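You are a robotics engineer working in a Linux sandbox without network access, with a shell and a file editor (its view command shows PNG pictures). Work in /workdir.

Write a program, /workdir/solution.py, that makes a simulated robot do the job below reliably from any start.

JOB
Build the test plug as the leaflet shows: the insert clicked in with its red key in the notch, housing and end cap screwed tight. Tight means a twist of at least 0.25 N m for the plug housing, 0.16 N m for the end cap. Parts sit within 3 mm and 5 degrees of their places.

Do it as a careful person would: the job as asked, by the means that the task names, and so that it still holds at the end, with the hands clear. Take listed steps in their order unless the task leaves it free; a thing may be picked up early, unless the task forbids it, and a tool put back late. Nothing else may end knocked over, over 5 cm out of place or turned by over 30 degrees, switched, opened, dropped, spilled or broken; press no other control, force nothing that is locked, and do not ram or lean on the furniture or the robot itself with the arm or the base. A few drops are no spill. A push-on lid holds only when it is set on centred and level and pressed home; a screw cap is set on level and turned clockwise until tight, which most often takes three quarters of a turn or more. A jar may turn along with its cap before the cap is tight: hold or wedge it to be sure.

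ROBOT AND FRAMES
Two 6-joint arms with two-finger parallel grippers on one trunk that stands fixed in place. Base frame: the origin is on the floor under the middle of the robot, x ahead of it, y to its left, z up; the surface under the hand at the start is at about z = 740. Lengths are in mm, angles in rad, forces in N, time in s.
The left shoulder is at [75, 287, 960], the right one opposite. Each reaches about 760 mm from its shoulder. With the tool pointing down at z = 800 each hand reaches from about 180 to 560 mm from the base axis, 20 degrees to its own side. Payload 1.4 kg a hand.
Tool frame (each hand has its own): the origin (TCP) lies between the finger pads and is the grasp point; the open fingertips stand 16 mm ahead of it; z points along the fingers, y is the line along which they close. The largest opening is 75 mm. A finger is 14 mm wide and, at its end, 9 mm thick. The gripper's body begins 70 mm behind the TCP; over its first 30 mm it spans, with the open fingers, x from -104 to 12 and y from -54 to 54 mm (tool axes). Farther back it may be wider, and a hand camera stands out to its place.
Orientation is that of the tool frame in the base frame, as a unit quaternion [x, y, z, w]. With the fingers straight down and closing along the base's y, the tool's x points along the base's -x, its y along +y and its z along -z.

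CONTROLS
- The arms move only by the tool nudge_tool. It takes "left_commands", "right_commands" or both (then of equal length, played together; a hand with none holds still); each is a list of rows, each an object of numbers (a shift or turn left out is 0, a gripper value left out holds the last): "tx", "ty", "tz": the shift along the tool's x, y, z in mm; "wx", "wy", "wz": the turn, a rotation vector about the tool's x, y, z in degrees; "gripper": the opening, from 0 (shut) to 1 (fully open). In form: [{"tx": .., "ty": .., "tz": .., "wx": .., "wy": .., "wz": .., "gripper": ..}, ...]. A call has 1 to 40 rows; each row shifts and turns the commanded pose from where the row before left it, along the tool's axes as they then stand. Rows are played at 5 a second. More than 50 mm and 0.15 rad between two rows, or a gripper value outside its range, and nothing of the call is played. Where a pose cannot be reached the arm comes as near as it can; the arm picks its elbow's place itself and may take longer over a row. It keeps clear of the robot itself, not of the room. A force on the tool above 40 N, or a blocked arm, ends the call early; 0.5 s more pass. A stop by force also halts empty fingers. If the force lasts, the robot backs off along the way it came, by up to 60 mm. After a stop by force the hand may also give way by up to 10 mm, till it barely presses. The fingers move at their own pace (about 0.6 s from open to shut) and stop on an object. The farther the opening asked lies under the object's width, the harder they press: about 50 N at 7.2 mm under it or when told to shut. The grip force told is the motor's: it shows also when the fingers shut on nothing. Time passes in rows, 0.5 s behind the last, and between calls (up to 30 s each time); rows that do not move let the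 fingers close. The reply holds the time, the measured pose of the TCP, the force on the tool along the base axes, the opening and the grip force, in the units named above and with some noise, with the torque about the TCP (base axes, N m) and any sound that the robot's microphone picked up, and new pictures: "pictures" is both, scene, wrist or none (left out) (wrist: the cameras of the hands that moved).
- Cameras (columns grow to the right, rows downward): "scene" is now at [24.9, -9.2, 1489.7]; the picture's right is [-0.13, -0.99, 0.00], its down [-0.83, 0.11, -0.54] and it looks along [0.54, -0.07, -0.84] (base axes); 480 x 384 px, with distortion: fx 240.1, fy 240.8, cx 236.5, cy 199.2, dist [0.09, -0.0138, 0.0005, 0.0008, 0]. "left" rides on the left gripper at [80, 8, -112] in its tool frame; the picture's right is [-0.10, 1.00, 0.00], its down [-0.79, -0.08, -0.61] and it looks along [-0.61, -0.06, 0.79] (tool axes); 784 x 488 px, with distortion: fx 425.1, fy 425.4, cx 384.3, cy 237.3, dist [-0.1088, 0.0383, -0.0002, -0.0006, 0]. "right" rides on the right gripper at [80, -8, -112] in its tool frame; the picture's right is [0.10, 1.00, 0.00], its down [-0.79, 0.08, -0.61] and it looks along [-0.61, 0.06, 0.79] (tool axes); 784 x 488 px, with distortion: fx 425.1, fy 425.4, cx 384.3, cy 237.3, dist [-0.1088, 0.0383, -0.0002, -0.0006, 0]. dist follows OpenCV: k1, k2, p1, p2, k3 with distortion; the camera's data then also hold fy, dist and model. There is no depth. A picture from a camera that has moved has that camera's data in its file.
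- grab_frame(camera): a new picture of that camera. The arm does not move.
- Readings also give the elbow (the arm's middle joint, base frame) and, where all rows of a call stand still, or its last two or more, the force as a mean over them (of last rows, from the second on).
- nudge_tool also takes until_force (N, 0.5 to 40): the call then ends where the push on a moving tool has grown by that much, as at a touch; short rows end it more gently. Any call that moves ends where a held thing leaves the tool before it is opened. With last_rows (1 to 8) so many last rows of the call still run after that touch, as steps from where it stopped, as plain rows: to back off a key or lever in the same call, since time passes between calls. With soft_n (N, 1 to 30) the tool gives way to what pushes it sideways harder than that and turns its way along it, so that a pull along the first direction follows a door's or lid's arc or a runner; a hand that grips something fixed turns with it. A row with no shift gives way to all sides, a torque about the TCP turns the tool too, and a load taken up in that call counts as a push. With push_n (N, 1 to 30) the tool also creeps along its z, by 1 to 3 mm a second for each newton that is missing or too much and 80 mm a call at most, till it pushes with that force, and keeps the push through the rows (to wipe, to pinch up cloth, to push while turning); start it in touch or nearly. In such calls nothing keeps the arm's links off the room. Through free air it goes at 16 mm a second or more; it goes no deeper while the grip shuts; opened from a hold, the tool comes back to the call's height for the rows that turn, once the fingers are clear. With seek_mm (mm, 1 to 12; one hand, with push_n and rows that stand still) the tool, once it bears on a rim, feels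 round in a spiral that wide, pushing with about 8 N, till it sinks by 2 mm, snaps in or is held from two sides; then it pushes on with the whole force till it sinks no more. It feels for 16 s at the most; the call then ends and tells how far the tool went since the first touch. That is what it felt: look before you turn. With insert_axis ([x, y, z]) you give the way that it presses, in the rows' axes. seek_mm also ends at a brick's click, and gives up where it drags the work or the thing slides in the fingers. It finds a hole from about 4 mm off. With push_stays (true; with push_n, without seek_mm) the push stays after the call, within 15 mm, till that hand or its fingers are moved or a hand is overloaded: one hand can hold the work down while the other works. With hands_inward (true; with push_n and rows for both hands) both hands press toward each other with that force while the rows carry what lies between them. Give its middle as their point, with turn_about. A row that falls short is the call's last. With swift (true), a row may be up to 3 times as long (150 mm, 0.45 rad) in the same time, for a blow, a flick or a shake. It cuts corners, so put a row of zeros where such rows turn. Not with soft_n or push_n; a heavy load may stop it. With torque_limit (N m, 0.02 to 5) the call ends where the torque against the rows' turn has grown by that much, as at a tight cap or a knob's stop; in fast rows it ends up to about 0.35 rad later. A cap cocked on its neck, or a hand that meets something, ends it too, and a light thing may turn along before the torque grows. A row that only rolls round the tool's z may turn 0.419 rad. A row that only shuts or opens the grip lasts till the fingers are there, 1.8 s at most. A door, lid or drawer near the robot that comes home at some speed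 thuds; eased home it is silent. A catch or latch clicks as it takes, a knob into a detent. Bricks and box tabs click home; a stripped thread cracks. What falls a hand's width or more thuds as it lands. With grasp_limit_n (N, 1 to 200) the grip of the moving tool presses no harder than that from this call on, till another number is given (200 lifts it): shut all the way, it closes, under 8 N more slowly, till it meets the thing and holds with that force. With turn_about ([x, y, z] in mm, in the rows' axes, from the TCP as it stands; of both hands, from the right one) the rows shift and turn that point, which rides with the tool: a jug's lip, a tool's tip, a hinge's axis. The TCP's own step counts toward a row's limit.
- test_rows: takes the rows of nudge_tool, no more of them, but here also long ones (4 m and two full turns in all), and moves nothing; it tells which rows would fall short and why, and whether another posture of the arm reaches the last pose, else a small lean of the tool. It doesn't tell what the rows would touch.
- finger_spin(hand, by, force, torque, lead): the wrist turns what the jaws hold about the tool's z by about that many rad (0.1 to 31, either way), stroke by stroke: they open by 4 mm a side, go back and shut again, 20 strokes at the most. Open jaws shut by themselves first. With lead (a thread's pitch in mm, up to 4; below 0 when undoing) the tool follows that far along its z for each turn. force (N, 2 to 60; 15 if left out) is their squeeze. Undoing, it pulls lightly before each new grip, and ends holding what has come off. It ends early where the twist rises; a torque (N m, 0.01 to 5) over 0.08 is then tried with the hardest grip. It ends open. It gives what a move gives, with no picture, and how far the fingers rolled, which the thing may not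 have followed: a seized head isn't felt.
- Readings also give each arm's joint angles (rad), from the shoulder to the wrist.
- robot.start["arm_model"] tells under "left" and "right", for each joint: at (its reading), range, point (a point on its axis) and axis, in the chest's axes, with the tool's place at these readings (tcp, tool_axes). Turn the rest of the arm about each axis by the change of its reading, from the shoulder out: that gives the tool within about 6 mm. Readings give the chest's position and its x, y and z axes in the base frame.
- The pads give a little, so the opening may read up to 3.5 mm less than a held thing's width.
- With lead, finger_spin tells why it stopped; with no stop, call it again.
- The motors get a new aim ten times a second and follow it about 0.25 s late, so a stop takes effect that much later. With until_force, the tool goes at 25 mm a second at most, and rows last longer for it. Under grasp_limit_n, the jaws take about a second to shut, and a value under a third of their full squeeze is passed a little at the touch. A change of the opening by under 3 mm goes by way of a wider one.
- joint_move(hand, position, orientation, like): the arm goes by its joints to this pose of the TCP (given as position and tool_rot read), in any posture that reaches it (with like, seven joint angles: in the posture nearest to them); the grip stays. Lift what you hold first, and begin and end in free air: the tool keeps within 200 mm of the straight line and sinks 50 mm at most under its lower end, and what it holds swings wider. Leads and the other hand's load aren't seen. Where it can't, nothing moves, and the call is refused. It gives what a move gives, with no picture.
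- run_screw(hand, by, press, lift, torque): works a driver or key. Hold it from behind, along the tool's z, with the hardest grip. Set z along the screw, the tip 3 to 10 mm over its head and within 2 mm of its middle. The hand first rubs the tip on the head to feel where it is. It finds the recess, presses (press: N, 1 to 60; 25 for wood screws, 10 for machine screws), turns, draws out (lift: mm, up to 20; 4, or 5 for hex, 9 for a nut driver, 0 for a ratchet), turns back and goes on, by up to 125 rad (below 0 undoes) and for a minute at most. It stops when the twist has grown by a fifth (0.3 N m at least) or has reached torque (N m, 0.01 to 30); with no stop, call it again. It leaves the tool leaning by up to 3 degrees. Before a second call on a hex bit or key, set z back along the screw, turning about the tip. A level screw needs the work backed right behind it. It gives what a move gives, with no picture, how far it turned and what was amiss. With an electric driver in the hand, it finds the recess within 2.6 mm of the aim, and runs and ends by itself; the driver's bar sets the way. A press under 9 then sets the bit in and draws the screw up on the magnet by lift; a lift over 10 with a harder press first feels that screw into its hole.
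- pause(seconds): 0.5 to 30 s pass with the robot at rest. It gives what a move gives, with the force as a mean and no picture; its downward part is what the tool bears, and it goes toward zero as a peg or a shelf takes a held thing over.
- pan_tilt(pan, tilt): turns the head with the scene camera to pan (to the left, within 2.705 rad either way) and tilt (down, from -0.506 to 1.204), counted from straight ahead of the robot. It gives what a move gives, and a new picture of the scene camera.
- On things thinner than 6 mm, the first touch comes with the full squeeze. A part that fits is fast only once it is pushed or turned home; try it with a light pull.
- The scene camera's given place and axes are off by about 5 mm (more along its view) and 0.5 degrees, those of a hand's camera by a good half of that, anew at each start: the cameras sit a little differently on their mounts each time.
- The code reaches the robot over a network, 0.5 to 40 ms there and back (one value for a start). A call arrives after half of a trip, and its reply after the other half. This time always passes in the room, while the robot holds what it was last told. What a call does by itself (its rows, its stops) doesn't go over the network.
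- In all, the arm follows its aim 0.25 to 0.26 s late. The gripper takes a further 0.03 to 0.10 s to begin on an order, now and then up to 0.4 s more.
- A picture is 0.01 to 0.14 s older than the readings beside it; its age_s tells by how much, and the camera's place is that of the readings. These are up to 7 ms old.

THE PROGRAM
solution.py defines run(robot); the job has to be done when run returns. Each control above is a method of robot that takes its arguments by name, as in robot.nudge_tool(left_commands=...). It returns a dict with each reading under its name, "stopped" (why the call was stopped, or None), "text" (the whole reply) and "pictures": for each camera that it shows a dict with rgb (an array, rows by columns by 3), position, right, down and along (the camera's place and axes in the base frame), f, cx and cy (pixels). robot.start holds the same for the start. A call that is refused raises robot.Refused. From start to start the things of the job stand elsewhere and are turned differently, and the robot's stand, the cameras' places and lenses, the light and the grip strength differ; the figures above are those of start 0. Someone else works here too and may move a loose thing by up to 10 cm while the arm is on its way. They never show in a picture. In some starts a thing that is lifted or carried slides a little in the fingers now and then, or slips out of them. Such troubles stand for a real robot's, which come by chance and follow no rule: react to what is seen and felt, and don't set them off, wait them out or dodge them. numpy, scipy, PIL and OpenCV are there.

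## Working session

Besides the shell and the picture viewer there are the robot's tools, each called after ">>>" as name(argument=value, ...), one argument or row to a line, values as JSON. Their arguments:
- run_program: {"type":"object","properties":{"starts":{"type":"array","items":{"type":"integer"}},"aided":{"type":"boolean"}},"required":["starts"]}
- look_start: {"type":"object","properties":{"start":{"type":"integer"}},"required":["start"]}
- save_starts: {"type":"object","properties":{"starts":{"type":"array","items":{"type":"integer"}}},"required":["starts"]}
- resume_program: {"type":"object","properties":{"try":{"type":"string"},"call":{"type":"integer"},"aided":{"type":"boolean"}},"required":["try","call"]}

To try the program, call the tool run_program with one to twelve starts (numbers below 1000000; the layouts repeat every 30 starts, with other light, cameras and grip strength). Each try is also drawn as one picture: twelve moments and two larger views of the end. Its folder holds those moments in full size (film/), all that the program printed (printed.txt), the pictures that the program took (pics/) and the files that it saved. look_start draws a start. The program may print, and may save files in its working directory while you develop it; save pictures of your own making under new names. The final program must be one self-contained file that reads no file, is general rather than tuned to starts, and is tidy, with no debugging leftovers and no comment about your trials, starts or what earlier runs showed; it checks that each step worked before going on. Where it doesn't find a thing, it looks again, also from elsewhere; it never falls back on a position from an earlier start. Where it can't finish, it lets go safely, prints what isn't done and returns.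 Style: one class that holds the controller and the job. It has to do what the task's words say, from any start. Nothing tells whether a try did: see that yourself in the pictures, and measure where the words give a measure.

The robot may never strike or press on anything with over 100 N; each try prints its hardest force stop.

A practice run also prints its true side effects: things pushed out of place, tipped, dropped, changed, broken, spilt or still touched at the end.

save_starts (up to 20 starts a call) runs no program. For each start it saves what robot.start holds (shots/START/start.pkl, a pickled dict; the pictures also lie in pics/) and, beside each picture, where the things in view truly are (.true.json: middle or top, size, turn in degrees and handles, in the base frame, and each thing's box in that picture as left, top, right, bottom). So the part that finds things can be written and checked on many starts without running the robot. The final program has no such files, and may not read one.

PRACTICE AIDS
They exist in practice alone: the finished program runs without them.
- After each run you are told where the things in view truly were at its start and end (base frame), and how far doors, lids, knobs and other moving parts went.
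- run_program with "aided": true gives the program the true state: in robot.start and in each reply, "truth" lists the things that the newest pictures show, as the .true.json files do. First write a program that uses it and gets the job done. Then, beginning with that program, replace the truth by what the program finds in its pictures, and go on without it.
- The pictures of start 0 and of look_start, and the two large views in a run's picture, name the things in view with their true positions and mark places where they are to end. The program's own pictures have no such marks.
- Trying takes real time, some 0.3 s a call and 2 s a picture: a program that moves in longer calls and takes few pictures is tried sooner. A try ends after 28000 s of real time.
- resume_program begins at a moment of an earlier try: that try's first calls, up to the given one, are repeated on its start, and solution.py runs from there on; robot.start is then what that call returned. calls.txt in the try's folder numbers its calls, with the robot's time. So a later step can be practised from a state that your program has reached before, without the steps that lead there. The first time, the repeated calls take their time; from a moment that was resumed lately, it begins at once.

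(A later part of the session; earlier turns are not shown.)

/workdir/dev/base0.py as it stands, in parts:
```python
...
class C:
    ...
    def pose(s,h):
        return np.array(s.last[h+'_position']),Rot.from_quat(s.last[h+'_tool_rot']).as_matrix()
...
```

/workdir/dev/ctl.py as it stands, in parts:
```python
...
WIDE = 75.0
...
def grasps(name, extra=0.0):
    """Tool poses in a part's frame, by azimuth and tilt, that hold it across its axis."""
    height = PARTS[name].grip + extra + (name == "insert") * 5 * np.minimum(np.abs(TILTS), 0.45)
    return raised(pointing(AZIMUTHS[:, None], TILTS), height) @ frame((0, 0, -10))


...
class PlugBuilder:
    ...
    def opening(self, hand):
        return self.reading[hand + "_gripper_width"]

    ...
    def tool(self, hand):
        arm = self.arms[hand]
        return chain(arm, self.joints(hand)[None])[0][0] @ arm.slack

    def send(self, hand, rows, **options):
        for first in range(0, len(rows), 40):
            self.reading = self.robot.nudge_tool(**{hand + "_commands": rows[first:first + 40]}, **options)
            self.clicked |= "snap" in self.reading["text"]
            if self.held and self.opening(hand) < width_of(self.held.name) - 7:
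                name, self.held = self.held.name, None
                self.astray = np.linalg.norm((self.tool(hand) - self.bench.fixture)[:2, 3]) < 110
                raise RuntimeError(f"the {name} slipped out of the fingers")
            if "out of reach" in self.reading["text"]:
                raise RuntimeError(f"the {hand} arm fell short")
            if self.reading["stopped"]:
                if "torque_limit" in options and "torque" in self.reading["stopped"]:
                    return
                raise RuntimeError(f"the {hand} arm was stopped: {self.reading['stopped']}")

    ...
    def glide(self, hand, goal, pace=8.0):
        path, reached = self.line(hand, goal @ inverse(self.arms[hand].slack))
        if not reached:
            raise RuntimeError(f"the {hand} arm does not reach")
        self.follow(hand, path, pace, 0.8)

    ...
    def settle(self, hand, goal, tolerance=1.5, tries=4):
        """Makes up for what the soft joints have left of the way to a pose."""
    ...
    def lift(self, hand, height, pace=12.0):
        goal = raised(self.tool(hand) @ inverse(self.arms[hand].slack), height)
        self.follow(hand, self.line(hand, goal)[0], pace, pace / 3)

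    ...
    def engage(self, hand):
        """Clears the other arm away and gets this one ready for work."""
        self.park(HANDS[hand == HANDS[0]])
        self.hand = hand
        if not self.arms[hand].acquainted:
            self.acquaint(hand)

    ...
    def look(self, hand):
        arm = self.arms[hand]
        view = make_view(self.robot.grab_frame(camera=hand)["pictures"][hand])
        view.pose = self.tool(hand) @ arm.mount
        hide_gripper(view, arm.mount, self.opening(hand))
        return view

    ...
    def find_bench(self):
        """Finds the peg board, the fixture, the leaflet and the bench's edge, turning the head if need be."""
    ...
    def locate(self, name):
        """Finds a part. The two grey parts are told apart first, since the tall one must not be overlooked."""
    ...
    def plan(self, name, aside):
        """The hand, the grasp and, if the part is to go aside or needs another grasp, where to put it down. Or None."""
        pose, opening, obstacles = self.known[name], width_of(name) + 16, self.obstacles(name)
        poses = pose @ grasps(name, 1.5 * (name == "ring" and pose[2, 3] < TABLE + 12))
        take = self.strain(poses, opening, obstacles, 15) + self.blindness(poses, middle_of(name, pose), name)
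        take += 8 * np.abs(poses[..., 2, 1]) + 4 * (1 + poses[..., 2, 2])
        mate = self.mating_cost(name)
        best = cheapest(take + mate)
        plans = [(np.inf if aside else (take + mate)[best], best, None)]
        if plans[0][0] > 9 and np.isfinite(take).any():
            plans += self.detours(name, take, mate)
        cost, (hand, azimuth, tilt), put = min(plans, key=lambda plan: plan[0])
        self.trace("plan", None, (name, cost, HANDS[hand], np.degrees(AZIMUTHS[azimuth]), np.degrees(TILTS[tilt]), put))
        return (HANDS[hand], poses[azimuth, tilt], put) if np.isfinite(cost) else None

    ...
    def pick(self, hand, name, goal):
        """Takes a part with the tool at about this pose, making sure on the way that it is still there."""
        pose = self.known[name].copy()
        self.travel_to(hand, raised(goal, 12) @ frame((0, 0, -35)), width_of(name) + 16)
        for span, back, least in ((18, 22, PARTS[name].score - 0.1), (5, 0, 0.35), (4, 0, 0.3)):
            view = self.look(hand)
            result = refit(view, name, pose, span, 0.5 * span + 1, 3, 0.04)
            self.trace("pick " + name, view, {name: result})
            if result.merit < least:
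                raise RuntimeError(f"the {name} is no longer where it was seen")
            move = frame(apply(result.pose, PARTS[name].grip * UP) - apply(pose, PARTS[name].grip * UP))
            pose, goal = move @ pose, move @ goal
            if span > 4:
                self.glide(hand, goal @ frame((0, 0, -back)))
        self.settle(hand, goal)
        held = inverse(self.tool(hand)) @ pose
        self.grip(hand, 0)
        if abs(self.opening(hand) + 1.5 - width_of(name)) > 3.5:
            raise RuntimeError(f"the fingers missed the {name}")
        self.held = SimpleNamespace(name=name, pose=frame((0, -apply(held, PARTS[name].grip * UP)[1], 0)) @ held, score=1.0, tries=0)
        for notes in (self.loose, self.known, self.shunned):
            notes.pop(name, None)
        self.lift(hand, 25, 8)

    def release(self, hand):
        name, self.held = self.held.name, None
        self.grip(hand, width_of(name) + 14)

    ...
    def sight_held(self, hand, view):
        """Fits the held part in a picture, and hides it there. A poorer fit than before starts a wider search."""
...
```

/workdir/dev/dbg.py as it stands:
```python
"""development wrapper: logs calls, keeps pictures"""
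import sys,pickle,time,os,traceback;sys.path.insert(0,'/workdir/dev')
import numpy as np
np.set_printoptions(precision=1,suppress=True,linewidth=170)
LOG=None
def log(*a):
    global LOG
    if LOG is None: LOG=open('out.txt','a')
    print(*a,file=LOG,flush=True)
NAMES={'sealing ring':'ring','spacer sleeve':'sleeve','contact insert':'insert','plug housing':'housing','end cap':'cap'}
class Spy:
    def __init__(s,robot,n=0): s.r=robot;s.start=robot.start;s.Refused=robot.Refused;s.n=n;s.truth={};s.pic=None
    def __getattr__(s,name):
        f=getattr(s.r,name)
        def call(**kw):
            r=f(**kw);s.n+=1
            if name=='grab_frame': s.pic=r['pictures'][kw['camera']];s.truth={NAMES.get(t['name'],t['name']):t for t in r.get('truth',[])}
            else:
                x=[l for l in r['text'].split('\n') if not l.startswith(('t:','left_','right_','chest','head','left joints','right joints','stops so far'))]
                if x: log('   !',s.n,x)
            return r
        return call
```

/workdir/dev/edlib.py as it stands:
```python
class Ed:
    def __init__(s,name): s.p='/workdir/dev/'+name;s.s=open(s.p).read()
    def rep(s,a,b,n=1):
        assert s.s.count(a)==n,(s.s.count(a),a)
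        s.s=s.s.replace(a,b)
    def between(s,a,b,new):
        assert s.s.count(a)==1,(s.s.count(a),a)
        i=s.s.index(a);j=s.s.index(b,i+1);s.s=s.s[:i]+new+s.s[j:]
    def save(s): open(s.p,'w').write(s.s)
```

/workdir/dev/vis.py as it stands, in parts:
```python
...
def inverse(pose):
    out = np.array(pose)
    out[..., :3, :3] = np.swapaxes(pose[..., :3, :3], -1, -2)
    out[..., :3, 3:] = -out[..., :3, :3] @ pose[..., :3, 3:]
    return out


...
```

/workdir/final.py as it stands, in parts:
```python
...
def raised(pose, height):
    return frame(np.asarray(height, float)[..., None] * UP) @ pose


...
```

```bash
cd /workdir; cat > dev/e3.py <<'EOF'
from edlib import *
e=Ed('ctl.py')
e.rep('''        poses = pose @ grasps(name, 1.5 * (name == "ring" and pose[2, 3] < TABLE + 12))
''','''        railed = name == "ring" and pose[2, 3] > TABLE + 12
        poses = pose @ grasps(name, 1.5 * (name == "ring" and not railed))
''')
e.rep('''        take += 8 * np.abs(poses[..., 2, 1]) + 4 * (1 + poses[..., 2, 2])
''','''        take += 8 * np.abs(poses[..., 2, 1]) + 4 * (1 + poses[..., 2, 2])
        take += 25 * railed * (poses[..., :3, 1] @ self.bench.board[:3, 0]) ** 2
''')
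e.rep('''        held = inverse(self.tool(hand)) @ pose
        self.grip(hand, 0)
''','''        self.grip(hand, 0)
        held = inverse(self.tool(hand)) @ pose
''')
e.rep('''            self.clicked |= "snap" in self.reading["text"]
''','''            text = self.reading["text"]
            if "snap" in text or "pop" in text:
                self.clicked = text.rfind("snap") > text.rfind("pop")
''')
e.rep('''if "out of reach" in self.reading["text"]:''','''if "out of reach" in text:''')
e.save()
EOF
python3 dev/e3.py; cat > dev/x_ring.py <<'EOF'
from full import *
class X(Dev):
    var=0
    def grip(s,hand,opening):
        if opening: return super().grip(hand,opening)
        z0=s.tool(hand)[2,3];w=s.opening(hand);u=s.tool(hand)[2,:3]*4.5;up=[dict(tx=u[0],ty=u[1],tz=u[2])]
        slow=[{'gripper':x/WIDE} for x in np.arange(w-3,34,-2.)]
        if s.var==0: super().grip(hand,0)
        elif s.var==1: s.send(hand,up+[{},{'gripper':0},{}])
        elif s.var==2: s.send(hand,up+slow+[{'gripper':0},{}])
        elif s.var==3: s.send(hand,up+[{'gripper':46/WIDE},{},{},{'gripper':0},{}])
        s.look(hand);t=s.robot.truth['ring'];s.msg+=' closed: z %s tilt %s dz %.1f w %.1f'%(t['centre'][2],t['tilt'],s.tool(hand)[2,3]-z0,s.opening(hand))
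def run(robot):
    b=X(Spy(robot));b.find_bench();b.locate('ring');hand,goal,_=b.plan('ring',False);b.engage(hand);hand,goal,_=b.plan('ring',False);b.engage(hand)
    P=b.known['ring'].copy();k=int(abs(P[0,3]))
    for i in range(12):
        b.var=(i+k)%4;b.msg='RES var %d'%b.var;b.known['ring']=b.loose['ring']=P.copy()
        try:
            b.pick(hand,'ring',goal);G0=b.held.pose[:3,3].copy();b.sight_held(hand,b.look(hand));G=b.held.pose
            log(b.msg,'Gz %.1f'%G[2,3],'dG',G[:3,3]-G0,'roll %.1f'%np.degrees(np.arcsin(G[1,2])))
            g=raised(goal,P[2,3]-(goal@G)[2,3]+1)
            b.glide(hand,g,4);b.settle(hand,g,2.5,2);b.release(hand);b.lift(hand,30)
        except RuntimeError as e: log('RES',e);return
EOF
```

```text
(no output)
```

>>> run_program(
  starts=[97,99,101,109],
  aided=true,
)

```text
start 97: the program ran to its end; ended at 375 s after 203 calls; force stops 0; side effects: none; picture: runs/048_start97/film.png
truly, at the start (base frame, mm): sealing ring middle [523.0, -28.0, 757.0], turned -135.0 degrees; spacer sleeve middle [720.0, 178.0, 751.0], turned 145.0 degrees; contact insert middle [562.0, -95.0, 765.0], turned -128.0 degrees; plug housing middle [397.0, -46.0, 771.0], turned -176.0 degrees; end cap middle [508.0, -142.0, 750.0], turned -37.0 degrees; terminal block middle [322.0, -614.0, 753.0], turned -140.0 degrees; bench bin middle [354.0, -651.0, 782.0], turned -135.0 degrees; terminal block middle [385.0, -687.0, 753.0], turned -130.0 degrees; peg board middle [523.0, -28.0, 747.0], turned -135.0 degrees
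truly, at the end (base frame, mm): sealing ring middle [528.0, -29.0, 757.0], turned -127.0 degrees; contact insert middle [562.0, -95.0, 765.0], turned -128.0 degrees; plug housing middle [397.0, -46.0, 771.0], turned -176.0 degrees; end cap middle [508.0, -142.0, 750.0], turned -37.0 degrees; peg board middle [523.0, -28.0, 747.0], turned -135.0 degrees; leaflet middle [687.0, -173.0, 873.0], turned -139.0 degrees; terminal block middle [322.0, -614.0, 753.0], turned -140.0 degrees; bench bin middle [354.0, -651.0, 782.0], turned -135.0 degrees; terminal block middle [385.0, -687.0, 753.0], turned -130.0 degrees

start 99: the program ran to its end; ended at 346 s after 192 calls; force stops 0; side effects: none; picture: runs/048_start99/film.png
truly, at the start (base frame, mm): sealing ring middle [523.0, -281.0, 757.0], turned -140.0 degrees; spacer sleeve middle [498.0, -334.0, 757.0], turned 106.0 degrees; contact insert middle [364.0, -414.0, 752.0], turned -57.0 degrees; plug housing middle [682.0, -106.0, 771.0], turned -63.0 degrees; end cap middle [449.0, -213.0, 750.0], turned 124.0 degrees; peg board middle [523.0, -281.0, 747.0], turned -140.0 degrees; leaflet middle [641.0, -422.0, 873.0], turned -136.0 degrees
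truly, at the end (base frame, mm): sealing ring middle [525.0, -282.0, 757.0], turned -146.0 degrees; spacer sleeve middle [496.0, -340.0, 757.0], turned 106.0 degrees; contact insert middle [364.0, -414.0, 752.0], turned -57.0 degrees; plug housing middle [705.0, -156.0, 771.0], turned -62.0 degrees; end cap middle [449.0, -213.0, 750.0], turned 124.0 degrees; peg board middle [523.0, -281.0, 747.0], turned -140.0 degrees; leaflet middle [641.0, -422.0, 873.0], turned -136.0 degrees

start 101: the program ran to its end; ended at 328 s after 189 calls; force stops 0; side effects: none; picture: runs/048_start101/film.png
truly, at the start (base frame, mm): sealing ring middle [492.0, -7.0, 757.0], turned -139.0 degrees; spacer sleeve middle [602.0, -33.0, 751.0], turned -54.0 degrees; contact insert middle [552.0, -90.0, 765.0], turned -128.0 degrees; plug housing middle [398.0, -44.0, 777.0], turned -33.0 degrees; end cap middle [353.0, -96.0, 755.0], turned 29.0 degrees; peg board middle [492.0, -7.0, 747.0], turned -139.0 degrees
truly, at the end (base frame, mm): sealing ring middle [496.0, -6.0, 757.0], turned -141.0 degrees; contact insert middle [552.0, -90.0, 765.0], turned -128.0 degrees; plug housing middle [398.0, -44.0, 777.0], turned -33.0 degrees; end cap middle [353.0, -96.0, 755.0], turned 29.0 degrees; peg board middle [492.0, -7.0, 747.0], turned -139.0 degrees; leaflet middle [763.0, -128.0, 873.0], turned -136.0 degrees; terminal block middle [357.0, -579.0, 753.0], turned -140.0 degrees; bench bin middle [389.0, -615.0, 782.0], turned -135.0 degrees; terminal block middle [421.0, -651.0, 753.0], turned -130.0 degrees

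start 109: the program ran to its end; ended at 386 s after 216 calls; force stops 0; side effects: none; picture: runs/048_start109/film.png
truly, at the start (base frame, mm): sealing ring middle [575.0, 9.0, 757.0], turned -128.0 degrees; spacer sleeve middle [592.0, 84.0, 757.0], turned -143.0 degrees; contact insert middle [348.0, 90.0, 765.0], turned -83.0 degrees; plug housing middle [480.0, -37.0, 775.0], turned 27.0 degrees; end cap middle [366.0, -29.0, 750.0], turned 171.0 degrees; leaflet middle [625.0, -261.0, 873.0], turned -145.0 degrees; peg board middle [575.0, 9.0, 747.0], turned -128.0 degrees
truly, at the end (base frame, mm): sealing ring middle [579.0, 4.0, 757.0], turned -124.0 degrees; spacer sleeve middle [592.0, 84.0, 757.0], turned -143.0 degrees; contact insert middle [348.0, 90.0, 765.0], turned -83.0 degrees; plug housing middle [480.0, -37.0, 775.0], turned 27.0 degrees; end cap middle [366.0, -29.0, 750.0], turned 171.0 degrees; peg board middle [576.0, 9.0, 747.0], turned -128.0 degrees; leaflet middle [625.0, -261.0, 873.0], turned -145.0 degrees; terminal block middle [322.0, -614.0, 753.0], turned -140.0 degrees; bench bin middle [354.0, -650.0, 782.0], turned -135.0 degrees; terminal block middle [386.0, -687.0, 753.0], turned -130.0 degrees
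```

```bash
cd /workdir; grep -h "plan ring" runs/048*/out.txt | awk 'NR%2==0'; for v in 0 1 2 3; do echo "var $v"; grep -h "RES var $v" runs/048*/out.txt | awk '{printf "(dz %s G %s r %s) ", $10,$14,$NF}'; echo; done;  grep -H RES runs/048*/out.txt | grep -v var
```

```text
16 plan ring 1.8 left az 315 tilt 15 
16 plan ring 4.0 left az 315 tilt 30 
16 plan ring 5.1 left az 315 tilt 25 
20 plan ring 0.7 right az 315 tilt 0 
var 0
(dz -0.1 G 12.2 r -3.0) (dz -0.3 G 12.2 r -6.1) (dz -0.1 G 12.8 r -2.5) (dz -0.0 G 13.1 r 3.4) (dz -1.0 G 11.9 r -1.7) (dz -0.6 G 13.1 r -0.5) (dz 0.2 G 13.0 r -5.0) (dz -1.4 G 10.2 r -7.4) (dz -1.0 G 13.5 r -3.3) (dz -0.4 G 11.9 r -1.4) (dz 0.3 G 12.6 r 0.4) (dz -1.0 G 12.4 r 2.7) 
var 1
(dz 2.9 G 13.2 r -1.1) (dz 0.5 G 13.3 r -1.7) (dz 2.9 G 13.7 r -6.6) (dz 1.1 G 11.9 r 1.6) (dz 2.3 G 11.3 r 12.5) (dz -1.3 G 10.8 r 5.0) (dz 2.1 G 9.3 r -11.1) (dz 0.4 G 15.6 r -3.8) (dz 0.6 G 12.8 r 4.5) (dz -0.5 G 11.3 r 6.5) (dz -0.1 G 14.0 r -1.1) (dz 0.6 G 13.5 r -3.3) 
var 2
(dz 2.3 G 14.5 r -3.5) (dz 2.3 G 13.4 r -5.1) (dz 3.9 G 15.9 r 1.5) (dz 1.7 G 15.1 r -1.8) (dz 0.2 G 14.7 r -0.9) (dz -2.2 G 12.5 r -2.5) (dz 0.0 G 12.2 r 2.7) (dz 0.9 G 14.4 r -0.7) (dz -0.2 G 13.4 r -4.5) (dz 0.9 G 13.9 r 2.0) (dz 0.2 G 14.6 r -0.1) (dz 0.7 G 15.3 r -0.5) 
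var 3
(dz 3.0 G 14.4 r -1.8) (dz 3.0 G 15.8 r 0.2) (dz 1.6 G 12.3 r -9.6) (dz -0.9 G 11.9 r -4.5) (dz 0.3 G 13.3 r 1.2) (dz 1.2 G 10.8 r 8.1) (dz 3.5 G 15.0 r -5.9) (dz 1.9 G 13.5 r -5.4) (dz 1.0 G 11.4 r -5.0) (dz 1.1 G 13.5 r 5.4) (dz 0.9 G 14.4 r -1.5) (dz 2.0 G 14.1 r 1.2) 
```

```bash
cd /workdir; sed -n '/== sleeve/,/== housing/p' runs/045_start104/out.txt | grep -E " at |plan" | cut -c1-75; sed -n '/== insert/,/== sleeve/p' runs/045_start105/out.txt | grep -E " at |plan|!"| cut -c1-105
```

```text
92 plan sleeve 3.7 right az 60 tilt 30 
104    at [ -2.5   1.3 117.7] [ 0.4 -0.3]   h0.81/0.64 f0.80/0.69 G [ 7.   
106    at [  0.5  -0.1 102.5] [0.1 0.1]   h0.77/0.64 f0.81/0.66 G [ 7.3  0.
108    at [  0.4  -0.7 104.4] [0.1 0.4]   h0.79/0.64 f0.81/0.67 G [ 7.2  0.
110    at [ -0.    0.  103.2] [-0.  -0.3]   h0.77/0.64 f0.81/0.67 G [ 7.4  
112    at [ 0.2 -0.8 93.6] [0.  0.2]   h0.78/0.64 f0.78/0.58 G [ 7.1  0.1 1
114    at [ 0.2 -0.9 93.3] [0.  0.3]   h0.79/0.64 f0.78/0.58 G [ 7.   0.1 1
117    at [  0.   -0.9 103.4] [0.  0.3]   h0.80/0.64 f0.80/0.66 G [ 7.1  0.
119    at [-1.   1.5 98.5] [ 0.2 -0.4]   h0.79/0.64 f0.80/0.61 G [ 7.2  0.1
121    at [  1.2  -0.1 103. ] [-0.1  0.2]   h0.78/0.64 f0.79/0.66 G [ 7.4  
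123    at [  0.4  -0.2 103.1] [0.1 0. ]   h0.78/0.64 f0.81/0.67 G [ 7.4  0.
125    at [ 0.5 -0.6 93.6] [0.1 0.3]   h0.79/0.64 f0.79/0.57 G [ 7.2  0.1 1
127    at [ 0.3 -0.5 93.2] [0.2 0.6]   h0.80/0.64 f0.79/0.57 G [ 7.1  0.1 1
130    at [  1.1  -0.2 101.2] [-0.1 -0.2]   h0.78/0.64 f0.80/0.66 G [ 7.2  
132    at [ -0.8  -0.  103.4] [0.1 0.1]   h0.79/0.64 f0.80/0.67 G [ 7.3  0.
134    at [  0.5   0.2 100.8] [-0.2 -0.3]   h0.77/0.64 f0.79/0.64 G [ 7.3  
136    at [  0.2  -0.5 102.5] [0. 0.]   h0.79/0.64 f0.81/0.66 G [ 7.3  0.1 
138    at [ 0.3 -1.1 93.9] [-0.   0.4]   h0.78/0.64 f0.77/0.57 G [ 7.1  0.1
141    at [  0.5   1.3 100.4] [0.2 0. ]   h0.78/0.64 f0.80/0.65 G [ 7.3  0.
143    at [ -0.2  -0.5 104.5] [-0.   0.2]   h0.78/0.64 f0.81/0.67 G [ 7.2  
145    at [ -1.1  -0.  102.4] [ 0.1 -0.1]   h0.80/0.64 f0.80/0.66 G [ 7.2  
147    at [  0.2   0.7 103.1] [-0.2  0.2]   h0.78/0.64 f0.80/0.66 G [ 7.3  
149    at [-0.1  0.6 88.3] [-0.1  0.9]   h0.79/0.64 f0.84/0.50 G [ 7.  -0. 
153    at [ 0.3  0.2 87.6] [ 0.2 -0.2]   G 
47 plan insert 3.7 left az 225 tilt 30 
58    at [-1.4  1.6 96.7] [0.1 0.6] spin -1.5  h0.63/0.76 f0.71/0.47 G [18.4  0.2 39.7]
60    at [-0.9  0.5 77.9] [-0.7 -0.2] spin 0.9  h0.60/0.76 f0.69/0.49 G [18.6  0.2 39.5]
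62    at [-1.1 -0.8 77.3] [-0.1 -0.1] spin 0.1  h0.60/0.76 f0.71/0.46 G [18.6  0.2 39.5]
64    at [-0.3 -1.1 79. ] [0.1 0. ] spin 0.0  h0.60/0.76 f0.70/0.46 G [18.6  0.1 39.5]
66    at [-0.8  1.3 78.8] [-0.   0.2] spin 0.2  h0.59/0.76 f0.70/0.48 G [18.6  0.1 39.5]
68    at [-0.3 -0.9 77.8] [ 0.1 -0. ] spin -0.1  h0.59/0.76 f0.70/0.45 G [18.6  0.1 39.5]
70    at [-0.8 -0.5 77.4] [-0.  -0.1] spin 0.2  h0.61/0.76 f0.71/0.48 G [18.6  0.1 39.5]
72    at [-0.8  1.3 78.6] [ 0.2 -0.1] spin -0.0  h0.59/0.76 f0.71/0.48 G [18.6  0.1 39.5]
74    at [ 0.1  1.1 72.6] [1.  0.2] spin -1.7  h0.57/0.66 f0.75/0.42 G [18.6 -0.1 39. ]
76    at [-1.5  0.1 72.4] [2.1 1. ] spin -2.6  h0.48/0.66 f0.79/0.35 G [19.4 -0.2 37.9]
79    at [ 1.8  2.7 79.6] [-0.3 -0.4] spin -1.1  h0.54/0.73 f0.70/0.46 G [20.6 -0.2 36.6]
81    at [ 0.3  0.2 77.2] [ 0.1 -0.1] spin 0.2  h0.55/0.72 f0.70/0.45 G [20.6 -0.2 36.5]
83    at [-2.  -0.6 59.9] [1.6 1.4] spin -1.2  h0.45/0.60 f0.81/0.45 G [19.9 -0.1 37.2]
85    at [-2.5 -1.3 58.5] [2.2 1.7] spin -1.3  h0.47/0.61 f0.81/0.45 G [19.2 -0.1 38. ]
88    at [-2.6 -1.7 57.6] [2.7 2.1] spin 2.1  h0.49/0.61 f0.80/0.46 G [18.9 -0.2 38.4]
91    at [-3.3 -1.5 55.3] [3.5 2.8] spin -3.3  h0.47/0.60 f0.81/0.46 G [18.5 -0.1 38.7]
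94    at [-2.8 -2.7 52.3] [3.  3.8] spin 5.6  h0.49/0.59 f0.71/0.48 G [17.9 -0.  39.1]
   ! 98 ['heard: snap']
102    at [-0.5 -0.3 49.4] [-1.  -1.2]   G 
```

```bash
cd /workdir; ls; ls dev; wc -l dev/{vis,arm,scene,near,room,ctl}.py; cat solution.py; ls runs | tail -20
```

```text
dev
final.py
pics
runs
shots
solution.py
start0
view
__pycache__
arm.py
armerr.py
ba0.py
base0.py
build.py
cal.pkl
cal.py
calfit.py
calib.py
calposes.pkl
collect.py
collect2.py
ctl.py
ctl_v1.py
ctl_v2.py
ctl_v3.py
d036.pkl
d036.py
data.py
dbg.py
e1.py
e2.py
e3.py
edlib.py
envelope.py
exp.py
fing.py
fixshape.py
full.py
geo.py
jo.pkl
jo.py
jo2.py
kin.py
looks.py
meta.py
mont.py
near.py
near_v1.py
ov.py
ovs.py
parts.py
plant.py
plant2.py
plant3.py
plant4.py
probe.py
prof.py
pv.py
ringcal.py
room.py
rv.py
scene.py
scenes.pkl
shape.py
sm.py
st.py
st_c_stop.pkl
st_cap_on.pkl
st_cap_over.pkl
st_cap_set.pkl
st_h0.pkl
st_h1.pkl
st_h2.pkl
st_h3.pkl
st_h4.pkl
st_h_stop.pkl
st_housing_on.pkl
st_housing_over.pkl
st_ins_in.pkl
st_ins_look.pkl
st_ins_over.pkl
st_ring_done.pkl
st_ring_over.pkl
st_sleeve_done.pkl
st_sleeve_over.pkl
stub.py
summ.py
t036.py
t1.py
t2.py
tfix.py
tnear.py
tplan.py
tscene.py
tscene2.py
tscene3.py
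vis.py
vis_old.py
vis_v1.py
x_ring.py
z1.py
  440 dev/vis.py
   47 dev/arm.py
  182 dev/scene.py
   64 dev/near.py
   41 dev/room.py
  932 dev/ctl.py
 1706 total
import sys; sys.path.insert(0,'/workdir/dev')
from x_ring import run
045_start102
045_start103
045_start104
045_start105
045_start106
045_start108
045_start109
045_start110
045_start97
045_start99
046_start101
046_start109
046_start97
046_start99
047_start97
047_start99
048_start101
048_start109
048_start97
048_start99
```

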